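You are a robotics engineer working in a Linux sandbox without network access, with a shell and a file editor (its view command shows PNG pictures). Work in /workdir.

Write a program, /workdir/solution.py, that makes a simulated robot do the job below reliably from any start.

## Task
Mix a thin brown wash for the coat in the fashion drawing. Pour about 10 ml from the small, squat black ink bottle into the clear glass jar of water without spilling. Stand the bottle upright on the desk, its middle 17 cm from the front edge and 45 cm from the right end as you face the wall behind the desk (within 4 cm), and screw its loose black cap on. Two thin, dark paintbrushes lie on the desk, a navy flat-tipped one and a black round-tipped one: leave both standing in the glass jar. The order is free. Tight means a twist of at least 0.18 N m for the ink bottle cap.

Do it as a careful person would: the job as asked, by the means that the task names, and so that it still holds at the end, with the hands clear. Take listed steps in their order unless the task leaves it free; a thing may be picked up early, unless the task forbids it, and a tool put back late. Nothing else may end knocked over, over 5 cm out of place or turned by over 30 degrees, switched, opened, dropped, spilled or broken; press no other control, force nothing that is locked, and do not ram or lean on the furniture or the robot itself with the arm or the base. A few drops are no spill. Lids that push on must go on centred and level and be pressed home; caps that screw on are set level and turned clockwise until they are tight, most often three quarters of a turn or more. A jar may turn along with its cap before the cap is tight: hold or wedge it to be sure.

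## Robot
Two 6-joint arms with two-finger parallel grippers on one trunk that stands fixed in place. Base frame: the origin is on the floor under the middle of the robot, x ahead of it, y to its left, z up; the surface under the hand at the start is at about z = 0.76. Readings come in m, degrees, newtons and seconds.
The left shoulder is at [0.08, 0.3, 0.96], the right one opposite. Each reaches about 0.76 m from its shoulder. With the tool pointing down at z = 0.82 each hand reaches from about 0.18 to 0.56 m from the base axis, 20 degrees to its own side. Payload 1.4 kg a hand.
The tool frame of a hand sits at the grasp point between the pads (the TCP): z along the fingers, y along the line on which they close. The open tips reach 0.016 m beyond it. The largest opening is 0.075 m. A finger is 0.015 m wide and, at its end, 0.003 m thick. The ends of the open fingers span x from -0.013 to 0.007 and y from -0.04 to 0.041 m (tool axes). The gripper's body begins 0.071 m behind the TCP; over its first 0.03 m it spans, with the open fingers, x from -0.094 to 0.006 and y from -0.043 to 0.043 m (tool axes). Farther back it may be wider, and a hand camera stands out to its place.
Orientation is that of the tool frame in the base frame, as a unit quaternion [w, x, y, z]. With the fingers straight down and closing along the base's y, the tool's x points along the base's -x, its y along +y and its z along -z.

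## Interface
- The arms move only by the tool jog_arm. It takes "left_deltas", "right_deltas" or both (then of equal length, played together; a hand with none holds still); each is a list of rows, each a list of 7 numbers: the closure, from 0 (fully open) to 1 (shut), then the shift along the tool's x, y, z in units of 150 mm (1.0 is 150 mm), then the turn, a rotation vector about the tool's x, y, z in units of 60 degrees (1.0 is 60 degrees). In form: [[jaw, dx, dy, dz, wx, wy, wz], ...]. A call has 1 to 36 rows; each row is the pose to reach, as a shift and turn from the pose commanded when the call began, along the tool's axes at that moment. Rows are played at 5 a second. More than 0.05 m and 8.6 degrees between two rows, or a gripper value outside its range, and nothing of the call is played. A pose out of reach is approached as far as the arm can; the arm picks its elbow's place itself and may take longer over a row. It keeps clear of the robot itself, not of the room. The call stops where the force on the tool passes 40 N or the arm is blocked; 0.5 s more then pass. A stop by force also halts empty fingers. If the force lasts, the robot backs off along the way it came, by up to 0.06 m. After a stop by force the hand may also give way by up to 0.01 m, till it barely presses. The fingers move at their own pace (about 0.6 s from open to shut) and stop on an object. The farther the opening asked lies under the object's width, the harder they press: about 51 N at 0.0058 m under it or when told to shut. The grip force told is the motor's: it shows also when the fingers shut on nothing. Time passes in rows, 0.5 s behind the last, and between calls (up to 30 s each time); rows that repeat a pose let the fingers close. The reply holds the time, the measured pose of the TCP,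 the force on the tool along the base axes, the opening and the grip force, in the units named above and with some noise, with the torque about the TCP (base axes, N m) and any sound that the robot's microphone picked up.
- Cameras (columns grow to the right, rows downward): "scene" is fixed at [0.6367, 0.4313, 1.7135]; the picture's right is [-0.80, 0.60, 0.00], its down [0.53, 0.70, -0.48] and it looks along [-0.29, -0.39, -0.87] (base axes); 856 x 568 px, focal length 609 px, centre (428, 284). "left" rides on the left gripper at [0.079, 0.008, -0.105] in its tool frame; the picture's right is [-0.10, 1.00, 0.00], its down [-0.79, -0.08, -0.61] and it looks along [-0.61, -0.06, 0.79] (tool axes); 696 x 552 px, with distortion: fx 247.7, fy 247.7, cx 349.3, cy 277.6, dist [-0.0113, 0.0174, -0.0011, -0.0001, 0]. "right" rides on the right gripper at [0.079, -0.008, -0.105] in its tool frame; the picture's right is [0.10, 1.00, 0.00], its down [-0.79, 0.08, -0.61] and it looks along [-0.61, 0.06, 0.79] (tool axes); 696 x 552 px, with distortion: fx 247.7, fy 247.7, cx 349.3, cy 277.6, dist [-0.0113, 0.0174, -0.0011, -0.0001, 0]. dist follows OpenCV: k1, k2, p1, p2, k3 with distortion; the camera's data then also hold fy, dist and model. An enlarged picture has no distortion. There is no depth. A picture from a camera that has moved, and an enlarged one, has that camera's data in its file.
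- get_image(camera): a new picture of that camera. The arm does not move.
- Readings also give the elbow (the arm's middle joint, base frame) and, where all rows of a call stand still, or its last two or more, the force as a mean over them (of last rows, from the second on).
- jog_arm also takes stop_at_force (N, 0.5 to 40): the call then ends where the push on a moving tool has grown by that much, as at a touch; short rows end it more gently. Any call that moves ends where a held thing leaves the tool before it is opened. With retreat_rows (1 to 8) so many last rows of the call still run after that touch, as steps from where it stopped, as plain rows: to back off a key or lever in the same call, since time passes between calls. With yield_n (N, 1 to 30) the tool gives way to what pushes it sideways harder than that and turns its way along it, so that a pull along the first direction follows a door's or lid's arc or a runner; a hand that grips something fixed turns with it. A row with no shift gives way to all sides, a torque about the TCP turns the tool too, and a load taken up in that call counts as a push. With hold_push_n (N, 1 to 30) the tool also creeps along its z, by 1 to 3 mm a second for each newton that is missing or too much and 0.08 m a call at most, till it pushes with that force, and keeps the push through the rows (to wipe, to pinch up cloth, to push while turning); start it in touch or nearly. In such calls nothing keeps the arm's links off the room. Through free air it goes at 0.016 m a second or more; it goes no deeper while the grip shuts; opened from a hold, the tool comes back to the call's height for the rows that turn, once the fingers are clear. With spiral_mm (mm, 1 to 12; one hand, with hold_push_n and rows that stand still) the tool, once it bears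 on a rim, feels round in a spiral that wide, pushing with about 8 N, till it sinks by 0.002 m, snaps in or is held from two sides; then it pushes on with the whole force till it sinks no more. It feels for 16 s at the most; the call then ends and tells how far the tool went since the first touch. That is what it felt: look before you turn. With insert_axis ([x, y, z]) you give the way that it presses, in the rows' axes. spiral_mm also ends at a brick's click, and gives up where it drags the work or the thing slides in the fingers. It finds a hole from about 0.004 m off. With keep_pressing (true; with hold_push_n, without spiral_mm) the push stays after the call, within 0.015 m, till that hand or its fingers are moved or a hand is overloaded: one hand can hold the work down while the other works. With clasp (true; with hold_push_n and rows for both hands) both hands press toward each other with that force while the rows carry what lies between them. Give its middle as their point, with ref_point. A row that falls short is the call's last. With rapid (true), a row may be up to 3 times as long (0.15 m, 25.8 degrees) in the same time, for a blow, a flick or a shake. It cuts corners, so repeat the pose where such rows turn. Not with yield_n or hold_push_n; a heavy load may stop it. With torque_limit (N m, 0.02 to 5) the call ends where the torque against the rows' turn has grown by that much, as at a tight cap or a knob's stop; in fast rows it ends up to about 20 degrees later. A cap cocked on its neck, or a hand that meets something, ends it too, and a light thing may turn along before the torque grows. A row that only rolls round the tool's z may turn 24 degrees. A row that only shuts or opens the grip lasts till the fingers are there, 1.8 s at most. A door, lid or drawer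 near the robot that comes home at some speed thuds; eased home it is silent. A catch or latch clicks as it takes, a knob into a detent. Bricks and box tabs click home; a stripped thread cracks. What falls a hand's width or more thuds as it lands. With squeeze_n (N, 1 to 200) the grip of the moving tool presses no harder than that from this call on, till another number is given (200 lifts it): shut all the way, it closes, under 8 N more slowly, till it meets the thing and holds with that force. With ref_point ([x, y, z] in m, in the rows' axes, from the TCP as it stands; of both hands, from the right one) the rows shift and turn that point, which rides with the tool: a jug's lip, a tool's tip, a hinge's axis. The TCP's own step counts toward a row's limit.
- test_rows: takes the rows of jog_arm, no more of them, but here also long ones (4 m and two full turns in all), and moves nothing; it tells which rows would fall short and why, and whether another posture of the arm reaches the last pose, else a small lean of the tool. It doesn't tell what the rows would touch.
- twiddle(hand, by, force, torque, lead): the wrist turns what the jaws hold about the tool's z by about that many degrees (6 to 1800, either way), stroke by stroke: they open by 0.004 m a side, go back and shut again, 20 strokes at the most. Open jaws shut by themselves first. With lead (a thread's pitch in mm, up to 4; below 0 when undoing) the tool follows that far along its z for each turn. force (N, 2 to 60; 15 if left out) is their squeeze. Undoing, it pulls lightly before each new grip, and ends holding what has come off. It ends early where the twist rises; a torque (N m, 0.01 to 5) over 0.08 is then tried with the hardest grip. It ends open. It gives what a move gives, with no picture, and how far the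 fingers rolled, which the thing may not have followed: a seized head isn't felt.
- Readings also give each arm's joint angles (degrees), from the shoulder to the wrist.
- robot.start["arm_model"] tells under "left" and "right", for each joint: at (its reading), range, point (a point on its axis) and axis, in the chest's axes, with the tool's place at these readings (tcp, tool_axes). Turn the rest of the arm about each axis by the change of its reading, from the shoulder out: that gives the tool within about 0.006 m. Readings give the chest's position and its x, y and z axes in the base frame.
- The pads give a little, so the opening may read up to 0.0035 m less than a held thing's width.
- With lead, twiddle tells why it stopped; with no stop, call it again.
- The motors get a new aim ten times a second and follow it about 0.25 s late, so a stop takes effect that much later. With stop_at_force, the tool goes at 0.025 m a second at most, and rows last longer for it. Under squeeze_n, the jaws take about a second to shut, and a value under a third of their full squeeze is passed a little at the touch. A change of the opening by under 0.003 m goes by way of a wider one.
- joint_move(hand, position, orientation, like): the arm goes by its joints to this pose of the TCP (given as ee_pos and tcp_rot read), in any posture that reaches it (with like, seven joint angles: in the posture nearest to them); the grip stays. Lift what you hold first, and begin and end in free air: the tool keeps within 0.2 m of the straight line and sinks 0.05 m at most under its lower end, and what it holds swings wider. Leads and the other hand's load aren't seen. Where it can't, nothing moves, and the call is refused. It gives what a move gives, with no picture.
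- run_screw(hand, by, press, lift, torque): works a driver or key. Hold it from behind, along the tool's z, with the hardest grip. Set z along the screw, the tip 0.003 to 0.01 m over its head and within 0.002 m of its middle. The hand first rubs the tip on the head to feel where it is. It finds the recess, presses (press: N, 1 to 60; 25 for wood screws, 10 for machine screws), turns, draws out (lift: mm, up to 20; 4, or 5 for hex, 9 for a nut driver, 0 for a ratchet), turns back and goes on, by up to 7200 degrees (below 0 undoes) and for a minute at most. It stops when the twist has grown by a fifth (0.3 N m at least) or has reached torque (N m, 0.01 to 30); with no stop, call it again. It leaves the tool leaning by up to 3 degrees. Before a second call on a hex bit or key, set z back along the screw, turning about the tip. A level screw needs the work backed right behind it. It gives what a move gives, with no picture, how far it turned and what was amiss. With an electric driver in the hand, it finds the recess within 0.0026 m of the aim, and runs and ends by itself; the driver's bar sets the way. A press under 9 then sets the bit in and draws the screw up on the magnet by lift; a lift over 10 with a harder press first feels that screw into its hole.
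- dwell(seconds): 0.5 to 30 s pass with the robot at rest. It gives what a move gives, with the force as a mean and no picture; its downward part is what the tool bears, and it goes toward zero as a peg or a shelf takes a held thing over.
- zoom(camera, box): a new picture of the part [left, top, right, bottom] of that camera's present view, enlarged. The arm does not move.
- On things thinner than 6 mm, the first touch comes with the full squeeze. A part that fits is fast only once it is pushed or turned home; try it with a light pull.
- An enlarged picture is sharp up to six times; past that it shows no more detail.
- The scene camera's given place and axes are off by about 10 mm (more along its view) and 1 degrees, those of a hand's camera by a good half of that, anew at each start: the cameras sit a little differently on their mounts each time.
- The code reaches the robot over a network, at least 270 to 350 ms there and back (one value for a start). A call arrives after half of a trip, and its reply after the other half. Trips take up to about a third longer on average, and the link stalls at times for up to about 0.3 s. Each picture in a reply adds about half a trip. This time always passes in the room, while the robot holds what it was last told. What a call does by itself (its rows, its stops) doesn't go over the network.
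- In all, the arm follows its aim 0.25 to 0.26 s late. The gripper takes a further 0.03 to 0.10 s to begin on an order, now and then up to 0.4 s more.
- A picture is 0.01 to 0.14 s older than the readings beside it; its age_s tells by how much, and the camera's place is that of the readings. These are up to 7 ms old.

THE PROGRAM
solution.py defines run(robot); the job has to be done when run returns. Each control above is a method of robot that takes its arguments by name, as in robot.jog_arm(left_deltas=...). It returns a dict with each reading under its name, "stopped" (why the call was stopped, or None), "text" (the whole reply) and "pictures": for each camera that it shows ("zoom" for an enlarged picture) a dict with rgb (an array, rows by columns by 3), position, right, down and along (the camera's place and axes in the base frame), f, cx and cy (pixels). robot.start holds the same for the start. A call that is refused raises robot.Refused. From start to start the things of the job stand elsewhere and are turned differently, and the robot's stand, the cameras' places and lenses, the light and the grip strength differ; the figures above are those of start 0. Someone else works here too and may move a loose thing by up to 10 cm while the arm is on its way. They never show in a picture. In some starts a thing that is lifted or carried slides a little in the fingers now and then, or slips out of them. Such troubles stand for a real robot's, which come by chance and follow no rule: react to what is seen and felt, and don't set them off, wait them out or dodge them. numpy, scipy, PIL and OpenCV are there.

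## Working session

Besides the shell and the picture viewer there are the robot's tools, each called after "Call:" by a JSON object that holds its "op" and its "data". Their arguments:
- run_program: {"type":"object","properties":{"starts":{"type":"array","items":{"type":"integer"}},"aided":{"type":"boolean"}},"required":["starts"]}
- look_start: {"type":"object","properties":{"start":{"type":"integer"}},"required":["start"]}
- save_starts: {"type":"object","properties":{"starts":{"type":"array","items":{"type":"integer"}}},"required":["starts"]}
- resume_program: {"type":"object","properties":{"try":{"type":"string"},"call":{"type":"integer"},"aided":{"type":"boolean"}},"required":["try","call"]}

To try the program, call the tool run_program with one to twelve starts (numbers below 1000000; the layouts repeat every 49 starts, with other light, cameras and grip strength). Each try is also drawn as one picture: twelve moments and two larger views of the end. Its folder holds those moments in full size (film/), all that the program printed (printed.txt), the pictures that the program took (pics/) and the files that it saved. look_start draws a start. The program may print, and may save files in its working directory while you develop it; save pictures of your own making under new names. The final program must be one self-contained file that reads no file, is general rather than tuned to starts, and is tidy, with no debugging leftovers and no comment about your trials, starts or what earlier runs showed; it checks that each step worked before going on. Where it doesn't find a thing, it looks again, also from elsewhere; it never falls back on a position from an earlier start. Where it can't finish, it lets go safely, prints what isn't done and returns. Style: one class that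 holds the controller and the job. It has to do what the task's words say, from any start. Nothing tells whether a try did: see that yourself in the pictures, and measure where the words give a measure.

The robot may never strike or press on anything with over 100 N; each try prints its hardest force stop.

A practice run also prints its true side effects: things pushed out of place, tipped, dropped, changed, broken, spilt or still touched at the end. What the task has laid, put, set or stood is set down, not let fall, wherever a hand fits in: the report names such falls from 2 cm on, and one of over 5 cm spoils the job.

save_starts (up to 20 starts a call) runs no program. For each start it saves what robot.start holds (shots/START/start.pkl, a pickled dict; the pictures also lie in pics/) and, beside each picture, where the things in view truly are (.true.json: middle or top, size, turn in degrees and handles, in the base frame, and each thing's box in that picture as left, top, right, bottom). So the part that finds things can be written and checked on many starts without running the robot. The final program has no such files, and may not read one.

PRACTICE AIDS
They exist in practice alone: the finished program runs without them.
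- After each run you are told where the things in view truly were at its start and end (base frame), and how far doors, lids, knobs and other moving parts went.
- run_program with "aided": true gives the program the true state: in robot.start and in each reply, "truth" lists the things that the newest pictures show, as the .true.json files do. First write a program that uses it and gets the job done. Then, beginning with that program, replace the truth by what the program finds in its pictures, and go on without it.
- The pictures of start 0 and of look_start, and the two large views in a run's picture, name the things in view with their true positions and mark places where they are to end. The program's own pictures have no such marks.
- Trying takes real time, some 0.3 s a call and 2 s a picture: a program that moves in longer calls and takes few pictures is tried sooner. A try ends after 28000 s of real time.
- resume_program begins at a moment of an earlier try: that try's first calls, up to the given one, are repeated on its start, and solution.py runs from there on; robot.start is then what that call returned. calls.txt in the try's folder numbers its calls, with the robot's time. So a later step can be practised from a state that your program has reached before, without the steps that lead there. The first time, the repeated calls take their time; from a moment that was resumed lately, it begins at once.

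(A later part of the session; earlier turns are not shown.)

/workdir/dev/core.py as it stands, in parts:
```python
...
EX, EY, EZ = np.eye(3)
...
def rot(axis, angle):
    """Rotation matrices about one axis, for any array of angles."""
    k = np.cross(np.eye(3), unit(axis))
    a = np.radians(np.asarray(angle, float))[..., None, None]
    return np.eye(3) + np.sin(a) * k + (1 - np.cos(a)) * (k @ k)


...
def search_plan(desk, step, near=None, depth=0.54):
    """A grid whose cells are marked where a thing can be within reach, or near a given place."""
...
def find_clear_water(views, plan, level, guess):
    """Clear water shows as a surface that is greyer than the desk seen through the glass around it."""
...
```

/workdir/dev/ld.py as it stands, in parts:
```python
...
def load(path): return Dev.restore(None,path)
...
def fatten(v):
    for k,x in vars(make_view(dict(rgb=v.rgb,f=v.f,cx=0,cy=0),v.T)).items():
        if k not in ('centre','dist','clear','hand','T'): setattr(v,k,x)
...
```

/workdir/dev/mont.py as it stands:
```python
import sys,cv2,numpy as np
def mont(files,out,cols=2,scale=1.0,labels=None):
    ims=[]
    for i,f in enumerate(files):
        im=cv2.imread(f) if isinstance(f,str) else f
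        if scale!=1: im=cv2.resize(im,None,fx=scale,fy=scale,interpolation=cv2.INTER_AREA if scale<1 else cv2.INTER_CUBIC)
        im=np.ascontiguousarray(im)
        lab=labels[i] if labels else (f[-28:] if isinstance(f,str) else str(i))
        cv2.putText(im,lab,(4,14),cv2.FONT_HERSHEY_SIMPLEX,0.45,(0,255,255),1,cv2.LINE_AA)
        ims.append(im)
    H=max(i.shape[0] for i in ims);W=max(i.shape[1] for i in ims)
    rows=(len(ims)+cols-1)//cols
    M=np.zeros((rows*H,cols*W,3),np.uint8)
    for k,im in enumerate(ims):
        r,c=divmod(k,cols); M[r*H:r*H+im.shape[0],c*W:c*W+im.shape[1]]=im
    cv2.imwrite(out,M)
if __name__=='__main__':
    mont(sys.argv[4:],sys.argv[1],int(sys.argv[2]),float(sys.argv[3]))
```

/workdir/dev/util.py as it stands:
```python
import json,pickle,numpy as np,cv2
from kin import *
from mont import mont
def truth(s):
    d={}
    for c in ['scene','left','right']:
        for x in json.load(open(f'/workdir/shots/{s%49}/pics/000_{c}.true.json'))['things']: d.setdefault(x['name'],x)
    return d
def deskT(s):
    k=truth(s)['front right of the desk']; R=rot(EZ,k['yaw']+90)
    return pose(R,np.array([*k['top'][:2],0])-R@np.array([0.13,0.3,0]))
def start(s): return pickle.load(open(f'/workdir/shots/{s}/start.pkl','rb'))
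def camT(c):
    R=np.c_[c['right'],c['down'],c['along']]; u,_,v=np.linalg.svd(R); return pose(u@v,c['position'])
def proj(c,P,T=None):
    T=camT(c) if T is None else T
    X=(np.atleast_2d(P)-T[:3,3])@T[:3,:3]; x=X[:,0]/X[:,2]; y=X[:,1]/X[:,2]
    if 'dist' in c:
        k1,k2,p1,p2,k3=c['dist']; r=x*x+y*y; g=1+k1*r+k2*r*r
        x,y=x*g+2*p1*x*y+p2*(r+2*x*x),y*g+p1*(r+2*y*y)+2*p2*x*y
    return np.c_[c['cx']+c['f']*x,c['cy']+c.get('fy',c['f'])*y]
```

Call:
{"op": "run_program", "data": {"starts": [166,153,156,179,167,194,182], "aided": true}}

```text
start 166: the program ran to its end; ended at 253 s after 106 calls; force stops 0; side effects: ink is still touched; picture: runs/035_start166/film.png
truly, at the start (base frame, m): ink bottle middle [0.54, -0.293, 0.784], turned -159.0 degrees; jar of clean water middle [0.469, -0.045, 0.814], turned -150.0 degrees; front right of the desk top [0.43, -0.3, 0.76], turned -90.0 degrees; navy flat brush middle [0.369, 0.07, 0.763], turned -90.0 degrees; black round brush middle [0.53, 0.27, 0.763], turned 90.0 degrees; cap of the burnt sienna tube middle [0.643, 0.469, 0.772], turned -90.0 degrees; eraser middle [0.6, -0.45, 0.766], turned -70.0 degrees; coat study middle [0.745, 0.238, 0.76], its own corners [[0.598, 0.345, 0.76], [0.595, 0.135, 0.76], [0.892, 0.131, 0.76], [0.895, 0.341, 0.76]], 100% lying open; green paint palette middle [0.755, 0.452, 0.762], turned -91.0 degrees; cap of the olive green tube middle [0.613, 0.639, 0.775], turned -101.0 degrees; green sketching pencil middle [0.605, -0.264, 0.764], turned 7.0 degrees; ink bottle cap middle [0.714, 0.042, 0.766], turned -90.0 degrees; tube of olive green paint middle [0.666, 0.629, 0.768], turned -101.0 degrees; navy fine liner middle [0.706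, 0.01, 0.765], turned -48.0 degrees; blunt red pencil middle [0.637, -0.275, 0.764], turned 6.0 degrees
truly, at the end (base frame, m): ink bottle middle [0.413, -0.092, 0.899], turned -75.0 degrees; jar of clean water middle [0.469, -0.045, 0.814], turned -150.0 degrees; front right of the desk top [0.43, -0.3, 0.76], turned -90.0 degrees; navy flat brush middle [0.369, 0.07, 0.763], turned -90.0 degrees; black round brush middle [0.53, 0.27, 0.763], turned 90.0 degrees; green sketching pencil middle [0.605, -0.264, 0.764], turned 7.0 degrees; blunt red pencil middle [0.637, -0.275, 0.764], turned 6.0 degrees; long yellow brush middle [0.706, -0.006, 0.765], turned 132.0 degrees; navy fine liner middle [0.706, 0.01, 0.765], turned -48.0 degrees; charcoal pencil middle [0.728, -0.032, 0.764], turned -37.0 degrees; ink bottle cap middle [0.714, 0.042, 0.766], turned -90.0 degrees; white pastel pencil middle [0.755, -0.036, 0.764], turned -30.0 degrees; eraser middle [0.6, -0.45, 0.766], turned -70.0 degrees; warm lamp head middle [0.613, -0.18, 1.281], turned to -0.0 degrees (shut -35.0, open 35.0)
truly, parts that move: warm lamp head turns from -35 (shut) to 35 (open) degrees: -0 at the start, -0 to -0 on the way, -0 at the end; hair dryer's key slides from 0 (shut) to 2 (open) mm: -0 at the start, -0 to -0 on the way, -0 at the end
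52)] steep [0.88] shown [1.0] ([0.469, -0.045, 0.814], -150.0, 0)
[65 171s] close right bottle  sup 0.97 [ 0.1  0.1 -1.2] [ 0. -0.  0.] at [ 0.536 -0.3    0.759] tilt 0.0 ([0.54, -0.293, 0.784], -159.0, 0)
[72 180s] close right bottle  sup 0.83 [ 0.  -0.5  0.5] [ 0. -0. -0.] at [ 0.536 -0.3    0.759] tilt 0.0 ([0.54, -0.293, 0.784], -159.0, 0)
[80 192s] shut right 0.044 56.1 tip z 8.8
[80 192s] hold right bottle 0.044 56.1 lean 8 F [-0.2, 0.0, -0.1]
[81 192s] close right bottle held sup 0.81 [-0.2  0.1  0.3] [-0. -0. -0.] at [ 0.536 -0.3    0.76 ] tilt 0.3 ([0.54, -0.293, 0.784], -159.0, 0)
[84 199s] jar [None] [-0.6  0.5  0.1] [([-1.0, 0.0], 0.63), ([27.0, 6.0], 0.48)] steep [0.88] shown [0.88] ([0.469, -0.045, 0.814], -150.0, 0)
[85 204s] tip (np.float64(-22.5), 55, 0.6) 54.5 lip [  4.6  -1.6 149.1]
[86 204s] close right bottle held sup 0.85 [-0.4 -0.2  0.9] [0. 0. 0.] at [ 0.513 -0.07   0.889] tilt 54.5 ([0.497, -0.056, 0.903], -89.0, 54)
[87 208s] tip (np.float64(-22.5), 68, 0.3) 67.9 lip [  3.8  -2.5 142.4]
[90 210s] > observe left
[95 224s] jar ['left'] [-1.1  2.   0. ] [([-1.0, 0.0], 0.53), ([-1.0, 2.0], 0.58)] steep [0.61] shown [1.0] ([0.469, -0.045, 0.814], -150.0, 0)
[95 224s] > observe left
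[100 236s] jar ['left', 'left'] [-1.1  1.3  0.2] [([-1.0, 1.0], 0.7), ([-1.0, 1.0], 0.69)] steep [0.61, 0.59] shown [1.0, 1.0] ([0.469, -0.045, 0.814], -150.0, 0)
[102 236s] jar seen [np.True_, np.True_]
[103 241s] tip (np.float64(-22.5), 90.5, 0.5) 90.4 lip [  5.1  -2.4 128.9]
[105 245s] close right bottle held sup 0.86 [-0.1 -0.   0.1] [0. 0. 0.] at [ 0.517 -0.073  0.898] tilt 89.6 ([0.497, -0.057, 0.899], -112.0, 90)
[106 253s] tip (np.float64(-22.5), 0, 0.6) 0.2 lip [-65.6 -41.7 163.5]
Traceback (most recent call last):
  File "solution.py", line 2592, in logged
    try: step(*a)
         ~~~~^^^^
  File "solution.py", line 2610, in method
    return getattr(super(Talk, self), name)(*a, **k)
           ~~~~~~~~~~~~~~~~~~~~~~~~~~~~~~~~^^^^^^^^^
  File "solution.py", line 1914, in pour
    self.put(hand, *(spots if 'ink poured' in self.done else home))
    ~~~~~~~~^^^^^^^^^^^^^^^^^^^^^^^^^^^^^^^^^^^^^^^^^^^^^^^^^^^^^^^
  File "solution.py", line 2628, in put
    if self.pours: raise SystemError('enough')
                   ^^^^^^^^^^^^^^^^^^^^^^^^^^^
SystemError: enough
Traceback (most recent call last):
  File "solution.py", line 2628, in put
    if self.pours: raise SystemError('enough')
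                   ^^^^^^^^^^^^^^^^^^^^^^^^^^^
SystemError: enough

start 153: the program ran to its end; ended at 264 s after 102 calls; force stops 0; side effects: ink is still touched; picture: runs/035_start153/film.png
truly, at the start (base frame, m): ink bottle middle [0.523, -0.279, 0.784], turned 84.0 degrees; jar of clean water middle [0.423, 0.01, 0.814], turned -80.0 degrees; front right of the desk top [0.43, -0.25, 0.76], turned -90.0 degrees; navy flat brush middle [0.369, 0.12, 0.763], turned -90.0 degrees; black round brush middle [0.53, 0.32, 0.763], turned 90.0 degrees; green sketching pencil middle [0.605, -0.214, 0.764], turned 7.0 degrees; eraser middle [0.6, -0.4, 0.766], turned -70.0 degrees; blunt red pencil middle [0.637, -0.225, 0.764], turned 6.0 degrees; cap of the burnt sienna tube middle [0.643, 0.519, 0.772], turned -90.0 degrees; coat study middle [0.745, 0.288, 0.76], its own corners [[0.598, 0.395, 0.76], [0.595, 0.185, 0.76], [0.892, 0.181, 0.76], [0.895, 0.391, 0.76]], 100% lying open; hair dryer middle [0.785, -0.321, 0.787], turned -91.0 degrees; ink bottle cap middle [0.714, 0.092, 0.766], turned -90.0 degrees; navy fine liner middle [0.706, 0.06, 0.765], turned -48.0 degrees; long yellow brush middle [0.706, 0.044, 0.765], turned 132.0 degrees; hair dryer's key middle [0.799, -0.366, 0.804], slid to -0.0 (shut 0.0, open 0.002); green paint palette middle [0.755, 0.502, 0.762], turned -91.0 degrees
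truly, at the end (base frame, m): ink bottle middle [0.357, -0.033, 0.898], turned -67.0 degrees; jar of clean water middle [0.423, 0.01, 0.814], turned -80.0 degrees; front right of the desk top [0.43, -0.25, 0.76], turned -90.0 degrees; navy flat brush middle [0.369, 0.12, 0.763], turned -90.0 degrees; black round brush middle [0.53, 0.32, 0.763], turned 90.0 degrees; green sketching pencil middle [0.605, -0.214, 0.764], turned 7.0 degrees; blunt red pencil middle [0.637, -0.225, 0.764], turned 6.0 degrees; long yellow brush middle [0.706, 0.044, 0.765], turned 132.0 degrees; navy fine liner middle [0.706, 0.06, 0.765], turned -48.0 degrees; charcoal pencil middle [0.728, 0.018, 0.764], turned -37.0 degrees; ink bottle cap middle [0.714, 0.092, 0.766], turned -90.0 degrees; white pastel pencil middle [0.755, 0.014, 0.764], turned -30.0 degrees; cap of the olive green tube middle [0.613, 0.689, 0.775], turned -101.0 degrees; cap of the burnt sienna tube middle [0.643, 0.519, 0.772], turned -90.0 degrees
truly, parts that move: hair dryer's key slides from 0 (shut) to 2 (open) mm: -0 at the start, -0 to -0 on the way, -0 at the end; warm lamp head turns from -35 (shut) to 35 (open) degrees: -0 at the start, -0 to -0 on the way, -0 at the end
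3, -0.279, 0.784], 84.0, 0)
[66 182s] close right bottle  sup 0.78 [0.1 0.1 0.3] [ 0. -0.  0.] at [ 0.521 -0.281  0.759] tilt 0.0 ([0.523, -0.279, 0.784], 84.0, 0)
[74 192s] UNSETTLED right 1.5 [ 0.5 -1.4  0.2] q [-4.8 50.4 79.7 49.4 -7.1 98.3] lead [-0.3 -0.7 -0.7  0.4 -0.1 -0.3] F [-2.1, 0.9, -1.1] time_s: 192.0
[75 194s] shut right 0.0446 59.7 tip z 9.2
[75 194s] hold right bottle 0.0446 59.7 lean 8 F [0.7, 1.3, -0.3]
[76 194s] close right bottle held sup 0.81 [1.9 0.1 1.1] [-0.  0.  0.] at [ 0.52  -0.283  0.761] tilt 0.3 ([0.522, -0.279, 0.784], 84.0, 0)
[80 210s] jar [None] [-0.   0.4  0. ] [([-0.0, 0.0], 0.69), ([-0.0, 0.0], 0.69), ([-112.0, 71.0], 0.0), ([-113.0, -21.0], 0.0)] steep [0.72] shown [1.0] ([0.423, 0.01, 0.814], -80.0, 0)
[81 215s] tip (np.float64(112.5), 55, 0.6) 54.5 lip [ -4.5   4.5 148.4]
[82 215s] close right bottle held sup 0.84 [-0.4 -0.1  1. ] [0. 0. 0.] at [0.4   0.052 0.888] tilt 54.5 ([0.408, 0.037, 0.903], -66.0, 54)
[83 219s] tip (np.float64(112.5), 68, 0.3) 67.9 lip [ -0.1   4.6 147.3]
[86 221s] > observe left
[91 236s] jar ['left'] [-1.   1.4  0.1] [([-1.0, 1.0], 0.75), ([-12.0, 14.0], 0.26)] steep [0.44] shown [0.88] ([0.423, 0.01, 0.814], -80.0, 0)
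[91 236s] > observe left
[96 250s] jar ['left', 'left'] [-0.1  0.6  0.3] [([-0.0, 1.0], 0.73), ([-0.0, 1.0], 0.73)] steep [0.44, 0.58] shown [0.88, 0.92] ([0.423, 0.01, 0.814], -80.0, 0)
[98 250s] jar seen [np.True_, np.True_]
[99 254s] tip (np.float64(112.5), 90.5, 0.5) 90.4 lip [ -1.6   5.3 128.1]
[101 257s] close right bottle held sup 0.58 [-0.  -0.2  2. ] [0.1 0.  0. ] at [0.402 0.055 0.897] tilt 89.6 ([0.41, 0.036, 0.897], -60.0, 87)
[102 264s] tip (np.float64(112.5), 0, 0.6) 0.2 lip [-61.3 -50.4 163.1]
Traceback (most recent call last):
  File "solution.py", line 2592, in logged
    try: step(*a)
         ~~~~^^^^
  File "solution.py", line 2610, in method
    return getattr(super(Talk, self), name)(*a, **k)
           ~~~~~~~~~~~~~~~~~~~~~~~~~~~~~~~~^^^^^^^^^
  File "solution.py", line 1914, in pour
    self.put(hand, *(spots if 'ink poured' in self.done else home))
    ~~~~~~~~^^^^^^^^^^^^^^^^^^^^^^^^^^^^^^^^^^^^^^^^^^^^^^^^^^^^^^^
  File "solution.py", line 2628, in put
    if self.pours: raise SystemError('enough')
                   ^^^^^^^^^^^^^^^^^^^^^^^^^^^
SystemError: enough
Traceback (most recent call last):
  File "solution.py", line 2628, in put
    if self.pours: raise SystemError('enough')
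                   ^^^^^^^^^^^^^^^^^^^^^^^^^^^
SystemError: enough

start 156: the program ran to its end; ended at 285 s after 122 calls; force stops 0; side effects: ink is still touched; picture: runs/035_start156/film.png
truly, at the start (base frame, m): ink bottle middle [0.719, -0.209, 0.784], turned 136.0 degrees; jar of clean water middle [0.484, -0.117, 0.814], turned -114.0 degrees; front right of the desk top [0.693, -0.297, 0.76], turned -45.0 degrees; navy flat brush middle [0.389, -0.078, 0.763], turned -45.0 degrees; black round brush middle [0.361, 0.177, 0.763], turned 135.0 degrees; cap of the burnt sienna tube middle [0.3, 0.398, 0.772], turned -45.0 degrees; coat study middle [0.535, 0.306, 0.76], its own corners [[0.356, 0.278, 0.76], [0.502, 0.127, 0.76], [0.715, 0.334, 0.76], [0.569, 0.485, 0.76]], 100% lying open; green paint palette middle [0.391, 0.465, 0.762], turned -46.0 degrees; rinse cup middle [0.583, 0.418, 0.807], turned -45.0 degrees; tube of burnt sienna paint middle [0.586, 0.489, 0.776], turned -73.0 degrees; paint spatula middle [0.497, 0.516, 0.772], turned 13.0 degrees; ink bottle cap middle [0.652, 0.146, 0.766], turned -45.0 degrees; navy fine liner middle [0.669, 0.117, 0.765], turned -3.0 degrees; wide red brush middle [0.737, 0.364, 0.765], turned 47.0 degrees; long yellow brush middle [0.68, 0.106, 0.765], turned 177.0 degrees; green filbert brush middle [0.76, 0.384, 0.764], turned 45.0 degrees
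truly, at the end (base frame, m): ink bottle middle [0.422, -0.154, 0.898], turned -159.0 degrees; jar of clean water middle [0.484, -0.117, 0.814], turned -114.0 degrees; front right of the desk top [0.693, -0.297, 0.76], turned -45.0 degrees; navy flat brush middle [0.389, -0.078, 0.763], turned -45.0 degrees; black round brush middle [0.361, 0.177, 0.763], turned 135.0 degrees; tube of yellow ochre paint middle [0.171, 0.6, 0.768], turned -43.0 degrees; tube of olive green paint middle [0.203, 0.527, 0.768], turned -56.0 degrees; cap of the yellow ochre tube middle [0.134, 0.561, 0.775], turned -43.0 degrees; tube of burnt umber paint middle [0.103, 0.614, 0.768], turned -49.0 degrees; tube of titanium white paint middle [0.072, 0.676, 0.768], turned -46.0 degrees; paint rag middle [0.163, 0.797, 0.768], its own corners [[0.062, 0.781, 0.763], [0.158, 0.709, 0.763], [0.263, 0.804, 0.766], [0.154, 0.899, 0.764]], 89% lying open; cap of the burnt sienna tube middle [0.3, 0.398, 0.772], turned -45.0 degrees; green paint palette middle [0.391, 0.465, 0.762], turned -46.0 degrees; tube of lemon yellow paint middle [0.011, 0.71, 0.768], turned -30.0 degrees; sharpener's crank middle [-0.06, 0.739, 0.857], turned to 0.0 degrees (shut 0.0, open 360.0); daylight lamp post middle [0.243, 0.968, 1.071], turned to -0.0 degrees (shut -50.0, open 50.0)
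truly, parts that move: daylight lamp post turns from -50 (shut) to 50 (open) degrees: -0 at the start, -0 to -0 on the way, -0 at the end; sharpener's crank turns from 0 (shut) to 360 (open) degrees: 0 at the start, 0 to 0 on the way, 0 at the end; warm lamp head turns from -35 (shut) to 35 (open) degrees: -0 at the start, -0 to -0 on the way, -0 at the end; daylight lamp head turns from -35 (shut) to 35 (open) degrees: -0 at the start, -0 to -0 on the way, -0 at the end; water mister trigger turns from 0 (shut) to 20 (open) degrees: -0 at the start, -0 to -0 on the way, -0 at the end
0.82 [ 1.5  1.5 -0.1] [-0.  0. -0.] at [ 0.33  -0.021  0.761] tilt 0.0 ([0.328, -0.021, 0.784], -179.0, 0)
[94 219s] close right bottle  sup 0.73 [ 0.7 -1.6  0.3] [ 0. -0.  0.] at [ 0.332 -0.021  0.761] tilt 0.0 ([0.328, -0.021, 0.784], -179.0, 0)
[98 226s] shut right 0.044 57.5 tip z 9.9
[98 226s] hold right bottle 0.044 57.5 lean 8 F [0.1, 0.6, -0.2]
[99 226s] close right bottle held sup 0.80 [ 2.4 -0.1  0.1] [0. 0. 0.] at [ 0.334 -0.023  0.761] tilt 0.0 ([0.329, -0.02, 0.784], -179.0, 0)
[102 233s] jar [None] [-0.7  0.2  0.1] [([-1.0, 0.0], 0.79), ([-1.0, 0.0], 0.81), ([48.0, -27.0], 0.39)] steep [0.69] shown [1.0] ([0.484, -0.117, 0.814], -114.0, 0)
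[103 237s] tip (np.float64(-30.0), 55, 0.6) 54.3 lip [  4.4  -3.2 148.7]
[104 237s] close right bottle held sup 0.82 [-0.3 -0.1  0.9] [0. 0. 0.] at [ 0.529 -0.144  0.889] tilt 54.2 ([0.511, -0.133, 0.901], -146.0, 54)
[105 241s] tip (np.float64(-30.0), 68, 0.3) 67.6 lip [  3.7  -2.7 143.5]
[106 241s] > observe left
[111 255s] jar ['left'] [-2.   1.1  0. ] [([-2.0, 1.0], 0.66), ([-2.0, 1.0], 0.66), ([-83.0, -34.0], 0.22)] steep [0.59] shown [1.0] ([0.484, -0.117, 0.814], -114.0, 0)
[111 255s] > observe left
[116 268s] jar ['left', 'left'] [-2.2  3.4  0.4] [([-2.0, 3.0], 0.73), ([-2.0, 3.0], 0.73), ([-114.0, -3.0], 0.12), ([-25.0, -91.0], 0.21)] steep [0.59, 0.59] shown [1.0, 1.0] ([0.484, -0.117, 0.814], -114.0, 0)
[118 268s] jar seen [np.True_, np.True_]
[119 273s] tip (np.float64(-30.0), 90.5, 0.5) 90.5 lip [  3.4  -3.5 128.3]
[121 277s] close right bottle held sup 0.87 [-0.1 -0.1  0.2] [0. 0. 0.] at [ 0.532 -0.147  0.898] tilt 89.5 ([0.51, -0.133, 0.899], -120.0, 90)
[122 285s] tip (np.float64(-30.0), 0, 0.6) 0.2 lip [-71.  -31.6 163.7]
Traceback (most recent call last):
  File "solution.py", line 2592, in logged
    try: step(*a)
         ~~~~^^^^
  File "solution.py", line 2610, in method
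    return getattr(super(Talk, self), name)(*a, **k)
           ~~~~~~~~~~~~~~~~~~~~~~~~~~~~~~~~^^^^^^^^^
  File "solution.py", line 1914, in pour
    self.put(hand, *(spots if 'ink poured' in self.done else home))
    ~~~~~~~~^^^^^^^^^^^^^^^^^^^^^^^^^^^^^^^^^^^^^^^^^^^^^^^^^^^^^^^
  File "solution.py", line 2628, in put
    if self.pours: raise SystemError('enough')
                   ^^^^^^^^^^^^^^^^^^^^^^^^^^^
SystemError: enough
Traceback (most recent call last):
  File "solution.py", line 2628, in put
    if self.pours: raise SystemError('enough')
                   ^^^^^^^^^^^^^^^^^^^^^^^^^^^
SystemError: enough

start 179: the program ran to its end; ended at 268 s after 97 calls; force stops 0; side effects: ink is still touched; picture: runs/035_start179/film.png
truly, at the start (base frame, m): ink bottle middle [0.203, -0.477, 0.784], turned -76.0 degrees; jar of clean water middle [0.272, -0.191, 0.814], turned -101.0 degrees; front right of the desk top [0.092, -0.445, 0.76], turned -135.0 degrees; navy flat brush middle [0.311, -0.141, 0.763], turned -135.0 degrees; black round brush middle [0.566, -0.113, 0.763], turned 45.0 degrees; eraser middle [0.106, -0.672, 0.766], turned -115.0 degrees; blunt red pencil middle [0.257, -0.574, 0.764], turned -39.0 degrees; green sketching pencil middle [0.241, -0.544, 0.764], turned -38.0 degrees; hair dryer middle [0.293, -0.747, 0.787], turned -136.0 degrees; hair dryer's key middle [0.271, -0.789, 0.804], slid to -0.0 (shut 0.0, open 0.002); hair dryer cord middle [0.227, -0.911, 0.767]; charcoal pencil middle [0.492, -0.466, 0.764], turned -82.0 degrees; white pastel pencil middle [0.508, -0.489, 0.764], turned -75.0 degrees; warm lamp switch middle [0.462, -0.858, 0.785], slid to -0.0 (shut 0.0, open 0.003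); long yellow brush middle [0.495, -0.433, 0.765], turned 87.0 degrees; navy fine liner middle [0.506, -0.421, 0.765], turned -93.0 degrees
truly, at the end (base frame, m): ink bottle middle [0.203, -0.213, 0.897], turned -19.0 degrees; jar of clean water middle [0.272, -0.191, 0.814], turned -101.0 degrees; navy flat brush middle [0.311, -0.141, 0.763], turned -135.0 degrees; black round brush middle [0.566, -0.113, 0.763], turned 45.0 degrees; green sketching pencil middle [0.241, -0.544, 0.764], turned -38.0 degrees; long yellow brush middle [0.495, -0.433, 0.765], turned 87.0 degrees; blunt red pencil middle [0.257, -0.574, 0.764], turned -39.0 degrees; navy fine liner middle [0.506, -0.421, 0.765], turned -93.0 degrees; charcoal pencil middle [0.492, -0.466, 0.764], turned -82.0 degrees; ink bottle cap middle [0.535, -0.404, 0.766], turned -135.0 degrees; white pastel pencil middle [0.508, -0.489, 0.764], turned -75.0 degrees
truly, parts that move: hair dryer's key slides from 0 (shut) to 2 (open) mm: -0 at the start, -0 to -0 on the way, -0 at the end; warm lamp switch slides from 0 (shut) to 3 (open) mm: -0 at the start, -0 to -0 on the way, -0 at the end; warm lamp head turns from -35 (shut) to 35 (open) degrees: -0 at the start, -0 to -0 on the way, -0 at the end; warm lamp post turns from -50 (shut) to 50 (open) degrees: 0 at the start, 0 to 0 on the way, 0 at the end
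 -0.] at [ 0.21 -0.48  0.76] tilt 0.0 ([0.203, -0.477, 0.784], -76.0, 0)
[64 182s] close right bottle  sup 0.83 [-0.9  0.7 -0. ] [-0.  0. -0.] at [ 0.209 -0.48   0.76 ] tilt 0.0 ([0.203, -0.477, 0.784], -76.0, 0)
[68 188s] shut right 0.0446 51.8 tip z 9.4
[68 188s] hold right bottle 0.0446 51.8 lean 8 F [0.1, 1.0, 0.3]
[69 188s] close right bottle held sup 0.91 [-0.9  0.1 -0. ] [-0.  0.  0.] at [ 0.209 -0.481  0.76 ] tilt 0.0 ([0.203, -0.478, 0.784], -76.0, 0)
[72 196s] > observe left
[77 212s] jar ['left'] [-0.6  1.4  0.2] [([-1.0, 1.0], 0.77), ([-1.0, 1.0], 0.77), ([-9.0, 28.0], 0.18)] steep [0.42] shown [1.0] ([0.272, -0.191, 0.814], -101.0, 0)
[78 216s] tip (np.float64(82.5), 55, 0.6) 54.7 lip [  0.1   6.  153.1]
[79 216s] close right bottle held sup 0.87 [-0.2  0.   0.6] [0. 0. 0.] at [ 0.285 -0.144  0.893] tilt 54.7 ([0.275, -0.161, 0.907], -14.0, 54)
[80 219s] tip (np.float64(82.5), 68, 0.3) 67.6 lip [  0.6   4.3 143.2]
[81 219s] > observe left
[86 236s] jar ['left'] [-1.   2.1  0.1] [([-1.0, 2.0], 0.87), ([-4.0, 22.0], 0.15), ([-1.0, 2.0], 0.89), ([-114.0, -58.0], 0.0)] steep [0.4] shown [1.0] ([0.272, -0.191, 0.814], -101.0, 0)
[86 236s] > observe left
[91 253s] jar ['left', 'left'] [-0.9  1.3  0.1] [([-1.0, 1.0], 0.68), ([-1.0, 1.0], 0.66), ([-133.0, -80.0], 0.12), ([-5.0, -59.0], 0.15)] steep [0.4, 0.39] shown [1.0, 1.0] ([0.272, -0.191, 0.814], -101.0, 0)
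[93 253s] jar seen [np.True_, np.True_]
[94 257s] tip (np.float64(82.5), 90.5, 0.5) 90.1 lip [ -1.1   5.8 126.8]
[96 261s] close right bottle held sup 0.89 [-0.   0.   0.1] [-0.  0. -0.] at [ 0.285 -0.141  0.896] tilt 89.9 ([0.274, -0.162, 0.897], -8.0, 90)
[97 268s] tip (np.float64(82.5), 0, 0.6) 0.2 lip [-69.9 -31.1 162.5]
Traceback (most recent call last):
  File "solution.py", line 2592, in logged
    try: step(*a)
         ~~~~^^^^
  File "solution.py", line 2610, in method
    return getattr(super(Talk, self), name)(*a, **k)
           ~~~~~~~~~~~~~~~~~~~~~~~~~~~~~~~~^^^^^^^^^
  File "solution.py", line 1914, in pour
    self.put(hand, *(spots if 'ink poured' in self.done else home))
    ~~~~~~~~^^^^^^^^^^^^^^^^^^^^^^^^^^^^^^^^^^^^^^^^^^^^^^^^^^^^^^^
  File "solution.py", line 2628, in put
    if self.pours: raise SystemError('enough')
                   ^^^^^^^^^^^^^^^^^^^^^^^^^^^
SystemError: enough
Traceback (most recent call last):
  File "solution.py", line 2628, in put
    if self.pours: raise SystemError('enough')
                   ^^^^^^^^^^^^^^^^^^^^^^^^^^^
SystemError: enough

start 167: the program ran to its end; ended at 247 s after 105 calls; force stops 0; side effects: ink is still touched; picture: runs/035_start167/film.png
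truly, at the start (base frame, m): ink bottle middle [0.533, -0.301, 0.784], turned 95.0 degrees; jar of clean water middle [0.436, 0.02, 0.814], turned 99.0 degrees; front right of the desk top [0.43, -0.25, 0.76], turned -90.0 degrees; navy flat brush middle [0.369, 0.12, 0.763], turned -90.0 degrees; black round brush middle [0.53, 0.32, 0.763], turned 90.0 degrees; eraser middle [0.6, -0.4, 0.766], turned -70.0 degrees; cap of the burnt sienna tube middle [0.643, 0.519, 0.772], turned -90.0 degrees; coat study middle [0.745, 0.288, 0.76], its own corners [[0.598, 0.395, 0.76], [0.595, 0.185, 0.76], [0.892, 0.181, 0.76], [0.895, 0.391, 0.76]], 100% lying open; ink bottle cap middle [0.714, 0.092, 0.766], turned -90.0 degrees; navy fine liner middle [0.706, 0.06, 0.765], turned -48.0 degrees; long yellow brush middle [0.706, 0.044, 0.765], turned 132.0 degrees; green paint palette middle [0.755, 0.502, 0.762], turned -91.0 degrees; green sketching pencil middle [0.605, -0.214, 0.764], turned 7.0 degrees
truly, at the end (base frame, m): ink bottle middle [0.386, -0.039, 0.9], turned 171.0 degrees; jar of clean water middle [0.436, 0.02, 0.814], turned 99.0 degrees; front right of the desk top [0.43, -0.25, 0.76], turned -90.0 degrees; navy flat brush middle [0.369, 0.12, 0.763], turned -90.0 degrees; black round brush middle [0.53, 0.32, 0.763], turned 90.0 degrees; green sketching pencil middle [0.605, -0.214, 0.764], turned 7.0 degrees; blunt red pencil middle [0.637, -0.225, 0.764], turned 6.0 degrees; long yellow brush middle [0.706, 0.044, 0.765], turned 132.0 degrees; navy fine liner middle [0.706, 0.06, 0.765], turned -48.0 degrees; charcoal pencil middle [0.728, 0.018, 0.764], turned -37.0 degrees; ink bottle cap middle [0.714, 0.092, 0.766], turned -90.0 degrees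; white pastel pencil middle [0.755, 0.014, 0.764], turned -30.0 degrees; eraser middle [0.6, -0.4, 0.766], turned -70.0 degrees
truly, parts that move: warm lamp head turns from -35 (shut) to 35 (open) degrees: -0 at the start, -0 to -0 on the way, -0 at the end; hair dryer's key slides from 0 (shut) to 2 (open) mm: -0 at the start, -0 to -0 on the way, -0 at the end
 166s] close right bottle  sup 0.77 [-0.1  0.   0.2] [ 0. -0.  0.] at [ 0.534 -0.302  0.76 ] tilt 0.0 ([0.533, -0.301, 0.784], 95.0, 0)
[74 175s] UNSETTLED right 1.7 [ 1.4 -0.1  0.9] q [-9.1 52.3 75.8 50.9 -9.4 98.5] lead [-0.1 -0.6 -0.6  0.2 -0.2 -0.2] F [1.1, 0.5, -1.8] time_s: 175.0
[75 178s] shut right 0.0443 49.7 tip z 8.5
[75 178s] hold right bottle 0.0443 49.7 lean 8 F [0.5, 0.0, -0.2]
[76 178s] close right bottle held sup 0.80 [0.8 0.1 0.4] [-0.  0.  0.] at [ 0.533 -0.303  0.76 ] tilt 0.2 ([0.532, -0.301, 0.784], 95.0, 0)
[79 185s] > observe left
[84 198s] jar ['left'] [0.6 0.9 0. ] [([1.0, 1.0], 0.73), ([1.0, 1.0], 0.71)] steep [0.83] shown [0.88] ([0.436, 0.02, 0.814], 99.0, 0)
[85 203s] tip (np.float64(-30.0), 55, 0.6) 54.8 lip [  4.2  -2.2 150.5]
[86 203s] close right bottle held sup 0.85 [-0.3 -0.1  0.5] [ 0. -0. -0.] at [ 0.48  -0.007  0.891] tilt 54.8 ([0.462, 0.004, 0.905], -177.0, 55)
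[87 206s] tip (np.float64(-30.0), 68, 0.3) 67.5 lip [  3.1  -2.6 142.6]
[89 207s] > observe left
[94 218s] jar ['left'] [-0.6  0.4  0.1] [([-1.0, 0.0], 0.68), ([-1.0, 0.0], 0.66)] steep [0.59] shown [1.0] ([0.436, 0.02, 0.814], 99.0, 0)
[94 218s] > observe left
[99 232s] jar ['left', 'left'] [-0.4  0.3  0.1] [([-0.0, 0.0], 0.76), ([-0.0, 0.0], 0.76), ([-101.0, 14.0], 0.09), ([-126.0, -18.0], 0.0)] steep [0.59, 0.49] shown [1.0, 1.0] ([0.436, 0.02, 0.814], 99.0, 0)
[101 232s] jar seen [np.True_, np.True_]
[102 236s] tip (np.float64(-30.0), 90.5, 0.5) 90.3 lip [  3.1  -4.9 124.7]
[104 240s] close right bottle held sup 0.62 [ 0.3  0.1 -0.8] [-0. -0.  0.] at [ 0.483 -0.012  0.895] tilt 89.7 ([0.46, 0.002, 0.896], -119.0, 90)
[105 247s] tip (np.float64(-30.0), 0, 0.6) 0.2 lip [-59.  -52.1 162.9]
Traceback (most recent call last):
  File "solution.py", line 2592, in logged
    try: step(*a)
         ~~~~^^^^
  File "solution.py", line 2610, in method
    return getattr(super(Talk, self), name)(*a, **k)
           ~~~~~~~~~~~~~~~~~~~~~~~~~~~~~~~~^^^^^^^^^
  File "solution.py", line 1914, in pour
    self.put(hand, *(spots if 'ink poured' in self.done else home))
    ~~~~~~~~^^^^^^^^^^^^^^^^^^^^^^^^^^^^^^^^^^^^^^^^^^^^^^^^^^^^^^^
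  File "solution.py", line 2628, in put
    if self.pours: raise SystemError('enough')
                   ^^^^^^^^^^^^^^^^^^^^^^^^^^^
SystemError: enough
Traceback (most recent call last):
  File "solution.py", line 2628, in put
    if self.pours: raise SystemError('enough')
                   ^^^^^^^^^^^^^^^^^^^^^^^^^^^
SystemError: enough

start 194: the program ran to its end; ended at 231 s after 95 calls; force stops 0; side effects: ink is still touched; picture: runs/035_start194/film.png
truly, at the start (base frame, m): ink bottle middle [0.491, -0.228, 0.784], turned -88.0 degrees; jar of clean water middle [0.389, 0.061, 0.814], turned 128.0 degrees; front right of the desk top [0.43, -0.25, 0.76], turned -90.0 degrees; navy flat brush middle [0.369, 0.12, 0.763], turned -90.0 degrees; black round brush middle [0.53, 0.32, 0.763], turned 90.0 degrees; green sketching pencil middle [0.605, -0.214, 0.764], turned 7.0 degrees; eraser middle [0.6, -0.4, 0.766], turned -70.0 degrees; blunt red pencil middle [0.637, -0.225, 0.764], turned 6.0 degrees; hair dryer middle [0.785, -0.321, 0.787], turned -91.0 degrees; coat study middle [0.745, 0.288, 0.76], its own corners [[0.598, 0.395, 0.76], [0.595, 0.185, 0.76], [0.892, 0.181, 0.76], [0.895, 0.391, 0.76]], 100% lying open; ink bottle cap middle [0.714, 0.092, 0.766], turned -90.0 degrees; navy fine liner middle [0.706, 0.06, 0.765], turned -48.0 degrees; hair dryer's key middle [0.799, -0.366, 0.804], slid to -0.0 (shut 0.0, open 0.002); long yellow brush middle [0.706, 0.044, 0.765], turned 132.0 degrees; green paint palette middle [0.755, 0.502, 0.762], turned -91.0 degrees
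truly, at the end (base frame, m): ink bottle middle [0.347, -0.005, 0.899], turned -21.0 degrees; jar of clean water middle [0.389, 0.061, 0.814], turned 128.0 degrees; front right of the desk top [0.43, -0.25, 0.76], turned -90.0 degrees; navy flat brush middle [0.369, 0.12, 0.763], turned -90.0 degrees; black round brush middle [0.53, 0.32, 0.763], turned 90.0 degrees; green sketching pencil middle [0.605, -0.214, 0.764], turned 7.0 degrees; long yellow brush middle [0.706, 0.044, 0.765], turned 132.0 degrees; navy fine liner middle [0.706, 0.06, 0.765], turned -48.0 degrees; blunt red pencil middle [0.637, -0.225, 0.764], turned 6.0 degrees; charcoal pencil middle [0.728, 0.018, 0.764], turned -37.0 degrees; ink bottle cap middle [0.714, 0.092, 0.766], turned -90.0 degrees; white pastel pencil middle [0.755, 0.014, 0.764], turned -30.0 degrees; cap of the olive green tube middle [0.613, 0.689, 0.775], turned -101.0 degrees
truly, parts that move: hair dryer's key slides from 0 (shut) to 2 (open) mm: -0 at the start, -0 to -0 on the way, -0 at the end; warm lamp head turns from -35 (shut) to 35 (open) degrees: -0 at the start, -0 to -0 on the way, -0 at the end
48)] steep [0.89] shown [1.0] ([0.389, 0.061, 0.814], 128.0, 0)
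[63 166s] close right bottle  sup 0.89 [ 0.2 -0.  -1.2] [ 0. -0. -0.] at [ 0.479 -0.231  0.759] tilt 0.0 ([0.491, -0.228, 0.784], -88.0, 0)
[65 170s] close right bottle  sup 0.81 [0.6 0.3 0.2] [ 0. -0. -0.] at [ 0.48  -0.231  0.759] tilt 0.0 ([0.491, -0.228, 0.784], -88.0, 0)
[68 175s] shut right 0.0445 50.8 tip z 8.7
[68 175s] hold right bottle 0.0445 50.8 lean 8 F [0.1, 0.1, 0.1]
[69 175s] close right bottle held sup 0.81 [0.5 0.1 1.4] [-0.  0. -0.] at [ 0.48  -0.231  0.76 ] tilt 0.0 ([0.491, -0.228, 0.784], -89.0, 0)
[72 182s] jar [None] [-0.5  0.5  0. ] [([-1.0, 1.0], 0.71), ([19.0, 20.0], 0.45)] steep [0.89] shown [1.0] ([0.389, 0.061, 0.814], 128.0, 0)
[73 187s] tip (np.float64(-22.5), 55, 0.6) 54.6 lip [  2.9  -2.1 150.3]
[74 187s] close right bottle held sup 0.83 [-0.7  0.   0.6] [-0.  0. -0.] at [0.42  0.038 0.89 ] tilt 54.6 ([0.414, 0.049, 0.904], -21.0, 54)
[75 190s] tip (np.float64(-22.5), 68, 0.3) 67.6 lip [  5.3  -1.4 141. ]
[79 193s] > observe left
[84 207s] jar ['left'] [-0.9  0.9  0.2] [([-1.0, 1.0], 0.69), ([-1.0, 1.0], 0.69)] steep [0.6] shown [1.0] ([0.389, 0.061, 0.814], 128.0, 0)
[84 207s] > observe left
[89 217s] jar ['left', 'left'] [-0.5  1.   0.5] [([-1.0, 1.0], 0.66), ([-1.0, 1.0], 0.66), ([-93.0, -96.0], 0.24)] steep [0.6, 0.59] shown [1.0, 1.0] ([0.389, 0.061, 0.814], 128.0, 0)
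[91 217s] jar seen [np.True_, np.True_]
[92 221s] tip (np.float64(-22.5), 90.5, 0.5) 90.7 lip [  5.5  -4.3 124.1]
[94 224s] close right bottle held sup 0.57 [ 0.5  0.1 -1.1] [-0.  0. -0.] at [0.428 0.034 0.895] tilt 89.2 ([0.415, 0.046, 0.898], 96.0, 91)
[95 231s] tip (np.float64(-22.5), 0, 0.6) 0.2 lip [-50.5 -60.9 161.9]
Traceback (most recent call last):
  File "solution.py", line 2592, in logged
    try: step(*a)
         ~~~~^^^^
  File "solution.py", line 2610, in method
    return getattr(super(Talk, self), name)(*a, **k)
           ~~~~~~~~~~~~~~~~~~~~~~~~~~~~~~~~^^^^^^^^^
  File "solution.py", line 1914, in pour
    self.put(hand, *(spots if 'ink poured' in self.done else home))
    ~~~~~~~~^^^^^^^^^^^^^^^^^^^^^^^^^^^^^^^^^^^^^^^^^^^^^^^^^^^^^^^
  File "solution.py", line 2628, in put
    if self.pours: raise SystemError('enough')
                   ^^^^^^^^^^^^^^^^^^^^^^^^^^^
SystemError: enough
Traceback (most recent call last):
  File "solution.py", line 2628, in put
    if self.pours: raise SystemError('enough')
                   ^^^^^^^^^^^^^^^^^^^^^^^^^^^
SystemError: enough

start 182: the program ran to its end; ended at 257 s after 101 calls; force stops 0; side effects: ink is still touched; picture: runs/035_start182/film.png
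truly, at the start (base frame, m): ink bottle middle [0.536, -0.352, 0.784], turned -139.0 degrees; jar of clean water middle [0.452, -0.09, 0.814], turned -35.0 degrees; front right of the desk top [0.43, -0.35, 0.76], turned -90.0 degrees; navy flat brush middle [0.369, 0.02, 0.763], turned -90.0 degrees; black round brush middle [0.53, 0.22, 0.763], turned 90.0 degrees; eraser middle [0.6, -0.5, 0.766], turned -70.0 degrees; cap of the olive green tube middle [0.613, 0.589, 0.775], turned -101.0 degrees; coat study middle [0.745, 0.188, 0.76], its own corners [[0.598, 0.295, 0.76], [0.595, 0.085, 0.76], [0.892, 0.081, 0.76], [0.895, 0.291, 0.76]], 100% lying open; green paint palette middle [0.755, 0.402, 0.762], turned -91.0 degrees; tube of olive green paint middle [0.666, 0.579, 0.768], turned -101.0 degrees; green sketching pencil middle [0.605, -0.314, 0.764], turned 7.0 degrees; cap of the yellow ochre tube middle [0.641, 0.652, 0.775], turned -88.0 degrees
truly, at the end (base frame, m): ink bottle middle [0.39, -0.138, 0.899], turned -70.0 degrees; jar of clean water middle [0.452, -0.09, 0.814], turned -35.0 degrees; front right of the desk top [0.43, -0.35, 0.76], turned -90.0 degrees; navy flat brush middle [0.369, 0.02, 0.763], turned -90.0 degrees; black round brush middle [0.53, 0.22, 0.763], turned 90.0 degrees; green sketching pencil middle [0.605, -0.314, 0.764], turned 7.0 degrees; blunt red pencil middle [0.637, -0.325, 0.764], turned 6.0 degrees; long yellow brush middle [0.706, -0.056, 0.765], turned 132.0 degrees; navy fine liner middle [0.706, -0.04, 0.765], turned -48.0 degrees; charcoal pencil middle [0.728, -0.082, 0.764], turned -37.0 degrees; ink bottle cap middle [0.714, -0.008, 0.766], turned -90.0 degrees; white pastel pencil middle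 [0.755, -0.086, 0.764], turned -30.0 degrees; eraser middle [0.6, -0.5, 0.766], turned -70.0 degrees; warm lamp head middle [0.613, -0.23, 1.281], turned to -0.0 degrees (shut -35.0, open 35.0)
truly, parts that move: warm lamp head turns from -35 (shut) to 35 (open) degrees: -0 at the start, -0 to -0 on the way, -0 at the end; hair dryer's key slides from 0 (shut) to 2 (open) mm: -0 at the start, -0 to -0 on the way, -0 at the end
[ 1.4 -0.9  0.1] [ 0. -0. -0.] at [ 0.539 -0.35   0.759] tilt 0.0 ([0.536, -0.352, 0.784], -139.0, 0)
[76 193s] UNSETTLED right 1.5 [-1.2 -0.2 -0.9] q [-13.8  53.2  73.9  51.7  -6.9 102.8] lead [-0.1  0.4 -0.2  0.1 -0.2  0.1] F [-4.2, 1.7, 0.4] time_s: 192.9
[77 195s] shut right 0.044 50.1 tip z 10.1
[77 195s] hold right bottle 0.044 50.1 lean 8 F [0.8, -0.1, 1.8]
[78 195s] close right bottle held sup 0.84 [-0.2 -0.1  1.1] [ 0. -0.  0.] at [ 0.541 -0.35   0.76 ] tilt 0.1 ([0.537, -0.353, 0.784], -140.0, 0)
[81 204s] jar [None] [0.2 0.1 0. ] [([0.0, 0.0], 0.69), ([0.0, 0.0], 0.69), ([-147.0, -18.0], 0.0), ([-148.0, 23.0], 0.0)] steep [0.76] shown [1.0] ([0.452, -0.09, 0.814], -35.0, 0)
[82 209s] tip (np.float64(-45.0), 55, 0.6) 54.7 lip [  2.4  -2.9 150.8]
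[83 209s] close right bottle held sup 0.80 [-0.  -0.1 -0.1] [0. 0. 0.] at [ 0.487 -0.124  0.891] tilt 54.7 ([0.472, -0.112, 0.905], -83.0, 54)
[84 212s] tip (np.float64(-45.0), 68, 0.3) 68.0 lip [  3.2  -3.8 145.4]
[85 212s] > observe left
[90 227s] jar ['left'] [-1.  -0.9  0. ] [([-1.0, -1.0], 0.6), ([-1.0, -1.0], 0.6)] steep [0.63] shown [0.96] ([0.452, -0.09, 0.814], -35.0, 0)
[90 227s] > observe left
[95 242s] jar ['left', 'left'] [-0.9 -0.9 -0.1] [([-1.0, -1.0], 0.66), ([-1.0, -1.0], 0.66), ([-59.0, -58.0], 0.17), ([1.0, -71.0], 0.13)] steep [0.63, 0.37] shown [0.96, 1.0] ([0.452, -0.09, 0.814], -35.0, 0)
[97 242s] jar seen [np.True_, np.True_]
[98 246s] tip (np.float64(-45.0), 90.5, 0.5) 90.2 lip [  4.5  -1.9 128.1]
[100 250s] close right bottle held sup 0.80 [ 0.2 -0.  -0.5] [ 0. -0.  0.] at [ 0.492 -0.126  0.898] tilt 89.8 ([0.472, -0.112, 0.898], -135.0, 90)
[101 257s] tip (np.float64(-45.0), 0, 0.6) 0.4 lip [-67.8 -39.3 163.6]
Traceback (most recent call last):
  File "solution.py", line 2592, in logged
    try: step(*a)
         ~~~~^^^^
  File "solution.py", line 2610, in method
    return getattr(super(Talk, self), name)(*a, **k)
           ~~~~~~~~~~~~~~~~~~~~~~~~~~~~~~~~^^^^^^^^^
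  File "solution.py", line 1914, in pour
    self.put(hand, *(spots if 'ink poured' in self.done else home))
    ~~~~~~~~^^^^^^^^^^^^^^^^^^^^^^^^^^^^^^^^^^^^^^^^^^^^^^^^^^^^^^^
  File "solution.py", line 2628, in put
    if self.pours: raise SystemError('enough')
                   ^^^^^^^^^^^^^^^^^^^^^^^^^^^
SystemError: enough
Traceback (most recent call last):
  File "solution.py", line 2628, in put
    if self.pours: raise SystemError('enough')
                   ^^^^^^^^^^^^^^^^^^^^^^^^^^^
SystemError: enough
```

```bash
cd /workdir; grep -h -A1 "tip (.*90.5" runs/034*/printed.txt | cut -c1-200; python dev/mont.py view/a.png 4 0.6 runs/035_start153/c082* runs/035_start153/c101* runs/035_start167/c104* runs/035_start194/c094*; cd dev; export OMP_NUM_THREADS=1; cat > t57.py <<'E'
from ld import *
import glob
g = np.random.default_rng(0)
for f in sorted(glob.glob('/workdir/runs/035_*/jar*.pkl')):
    views, near, desk, level, pours = pickle.load(open(f, 'rb'))
    for v in views: fatten(v)
    out = []
    for d in (0.01, 0.015, 0.02, 0.025, 0.03, 0.04, 0.06, 0.1):
        n = 0
        for a in np.arange(0, 360, 45) + g.uniform(0, 45):
            b = near + d * rot(EZ, a)[:, 0]
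            w = find_clear_water(views, search_plan(desk, 0.002, b), level, b)
            n += w is not None and np.linalg.norm((w - b)[:2]) < 0.007
        out.append(int(n))
    print(f[14:], len(views), out, flush=True)
E
time python t57.py
```

```text
[82 218s] tip (np.float64(105.0), 90.5, 0.5) 90.3 lip [ -2.3   4.6 128.5]
[84 222s] close right bottle held sup 0.60 [-0.3  0.1 -0.1] [-0.  0.  0.] at [ 0.461 -0.004  0.898] tilt 89.7 ([0.462, -0.029, 0.899], -165.0, 90)
--
[81 205s] tip (np.float64(-37.5), 90.5, 0.5) 90.2 lip [  6.2  -1.8 133.6]
[83 209s] close right bottle held sup 0.59 [ 0.3  0.1 -1.1] [-0. -0. -0.] at [ 0.5   -0.047  0.903] tilt 89.8 ([0.483, -0.031, 0.904], -128.0, 90)
--
[85 212s] tip (np.float64(-22.5), 90.5, 0.5) 90.2 lip [  6.7  -2.  128.4]
[87 216s] close right bottle held sup 0.80 [ 0.1  0.  -0.5] [0. 0. 0.] at [ 0.519 -0.073  0.897] tilt 89.9 ([0.499, -0.057, 0.899], -112.0, 90)
--
[91 223s] tip (np.float64(-45.0), 90.5, 0.5) 90.2 lip [  7.1  -4.7 131.1]
[93 227s] close right bottle held sup 0.78 [ 0.1  0.1 -0.4] [-0.  0.  0.] at [ 0.512 -0.117  0.899] tilt 89.8 ([0.497, -0.1, 0.9], -135.0, 90)
--
[123 269s] tip (np.float64(-45.0), 90.5, 0.5) 90.1 lip [  3.   -3.9 124. ]
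[125 273s] close right bottle held sup 0.78 [-0.1 -0.   0.1] [0. 0. 0.] at [ 0.52  -0.11   0.893] tilt 89.8 ([0.506, -0.088, 0.893], -134.0, 90)
--
[86 233s] tip (np.float64(-7.5), 90.5, 0.5) 90.4 lip [  5.5  -1.  125.8]
[88 237s] close right bottle held sup 0.94 [-0.1 -0.   0.2] [0. 0. 0.] at [ 0.386 -0.106  0.895] tilt 89.6 ([0.362, -0.106, 0.896], -98.0, 90)
--
[241 594s] tip (np.float64(-45.0), 90.5, 0.5) 90.2 lip [  4.2  -3.1 126.9]
[243 598s] close right bottle held sup 0.83 [ 0.1 -0.  -0.3] [-0.  0. -0.] at [ 0.506 -0.092  0.897] tilt 89.9 ([0.489, -0.079, 0.898], -135.0, 90)
035_start153/jar091.pkl 1 [0, 0, 0, 0, 0, 0, 0, 0]
035_start153/jar096.pkl 2 [0, 0, 0, 0, 0, 0, 0, 0]
035_start156/jar111.pkl 1 [0, 0, 0, 0, 0, 0, 0, 0]
035_start156/jar116.pkl 2 [1, 0, 0, 0, 0, 0, 0, 0]
035_start166/jar095.pkl 1 [0, 0, 0, 0, 0, 0, 0, 0]
035_start166/jar100.pkl 2 [0, 0, 0, 0, 0, 0, 0, 0]
035_start167/jar094.pkl 1 [0, 0, 0, 0, 0, 0, 0, 0]
035_start167/jar099.pkl 2 [0, 0, 0, 0, 0, 0, 0, 0]
035_start179/jar086.pkl 1 [0, 0, 0, 0, 0, 0, 0, 0]
035_start179/jar091.pkl 2 [0, 0, 0, 0, 0, 0, 0, 0]
035_start182/jar090.pkl 1 [0, 0, 0, 0, 0, 0, 0, 0]
035_start182/jar095.pkl 2 [0, 0, 0, 0, 0, 0, 0, 0]
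035_start194/jar084.pkl 1 [0, 0, 0, 0, 0, 0, 0, 0]
035_start194/jar089.pkl 2 [0, 0, 0, 0, 0, 0, 0, 0]
real	0m58.760s
user	0m58.565s
sys	0m0.119s
```

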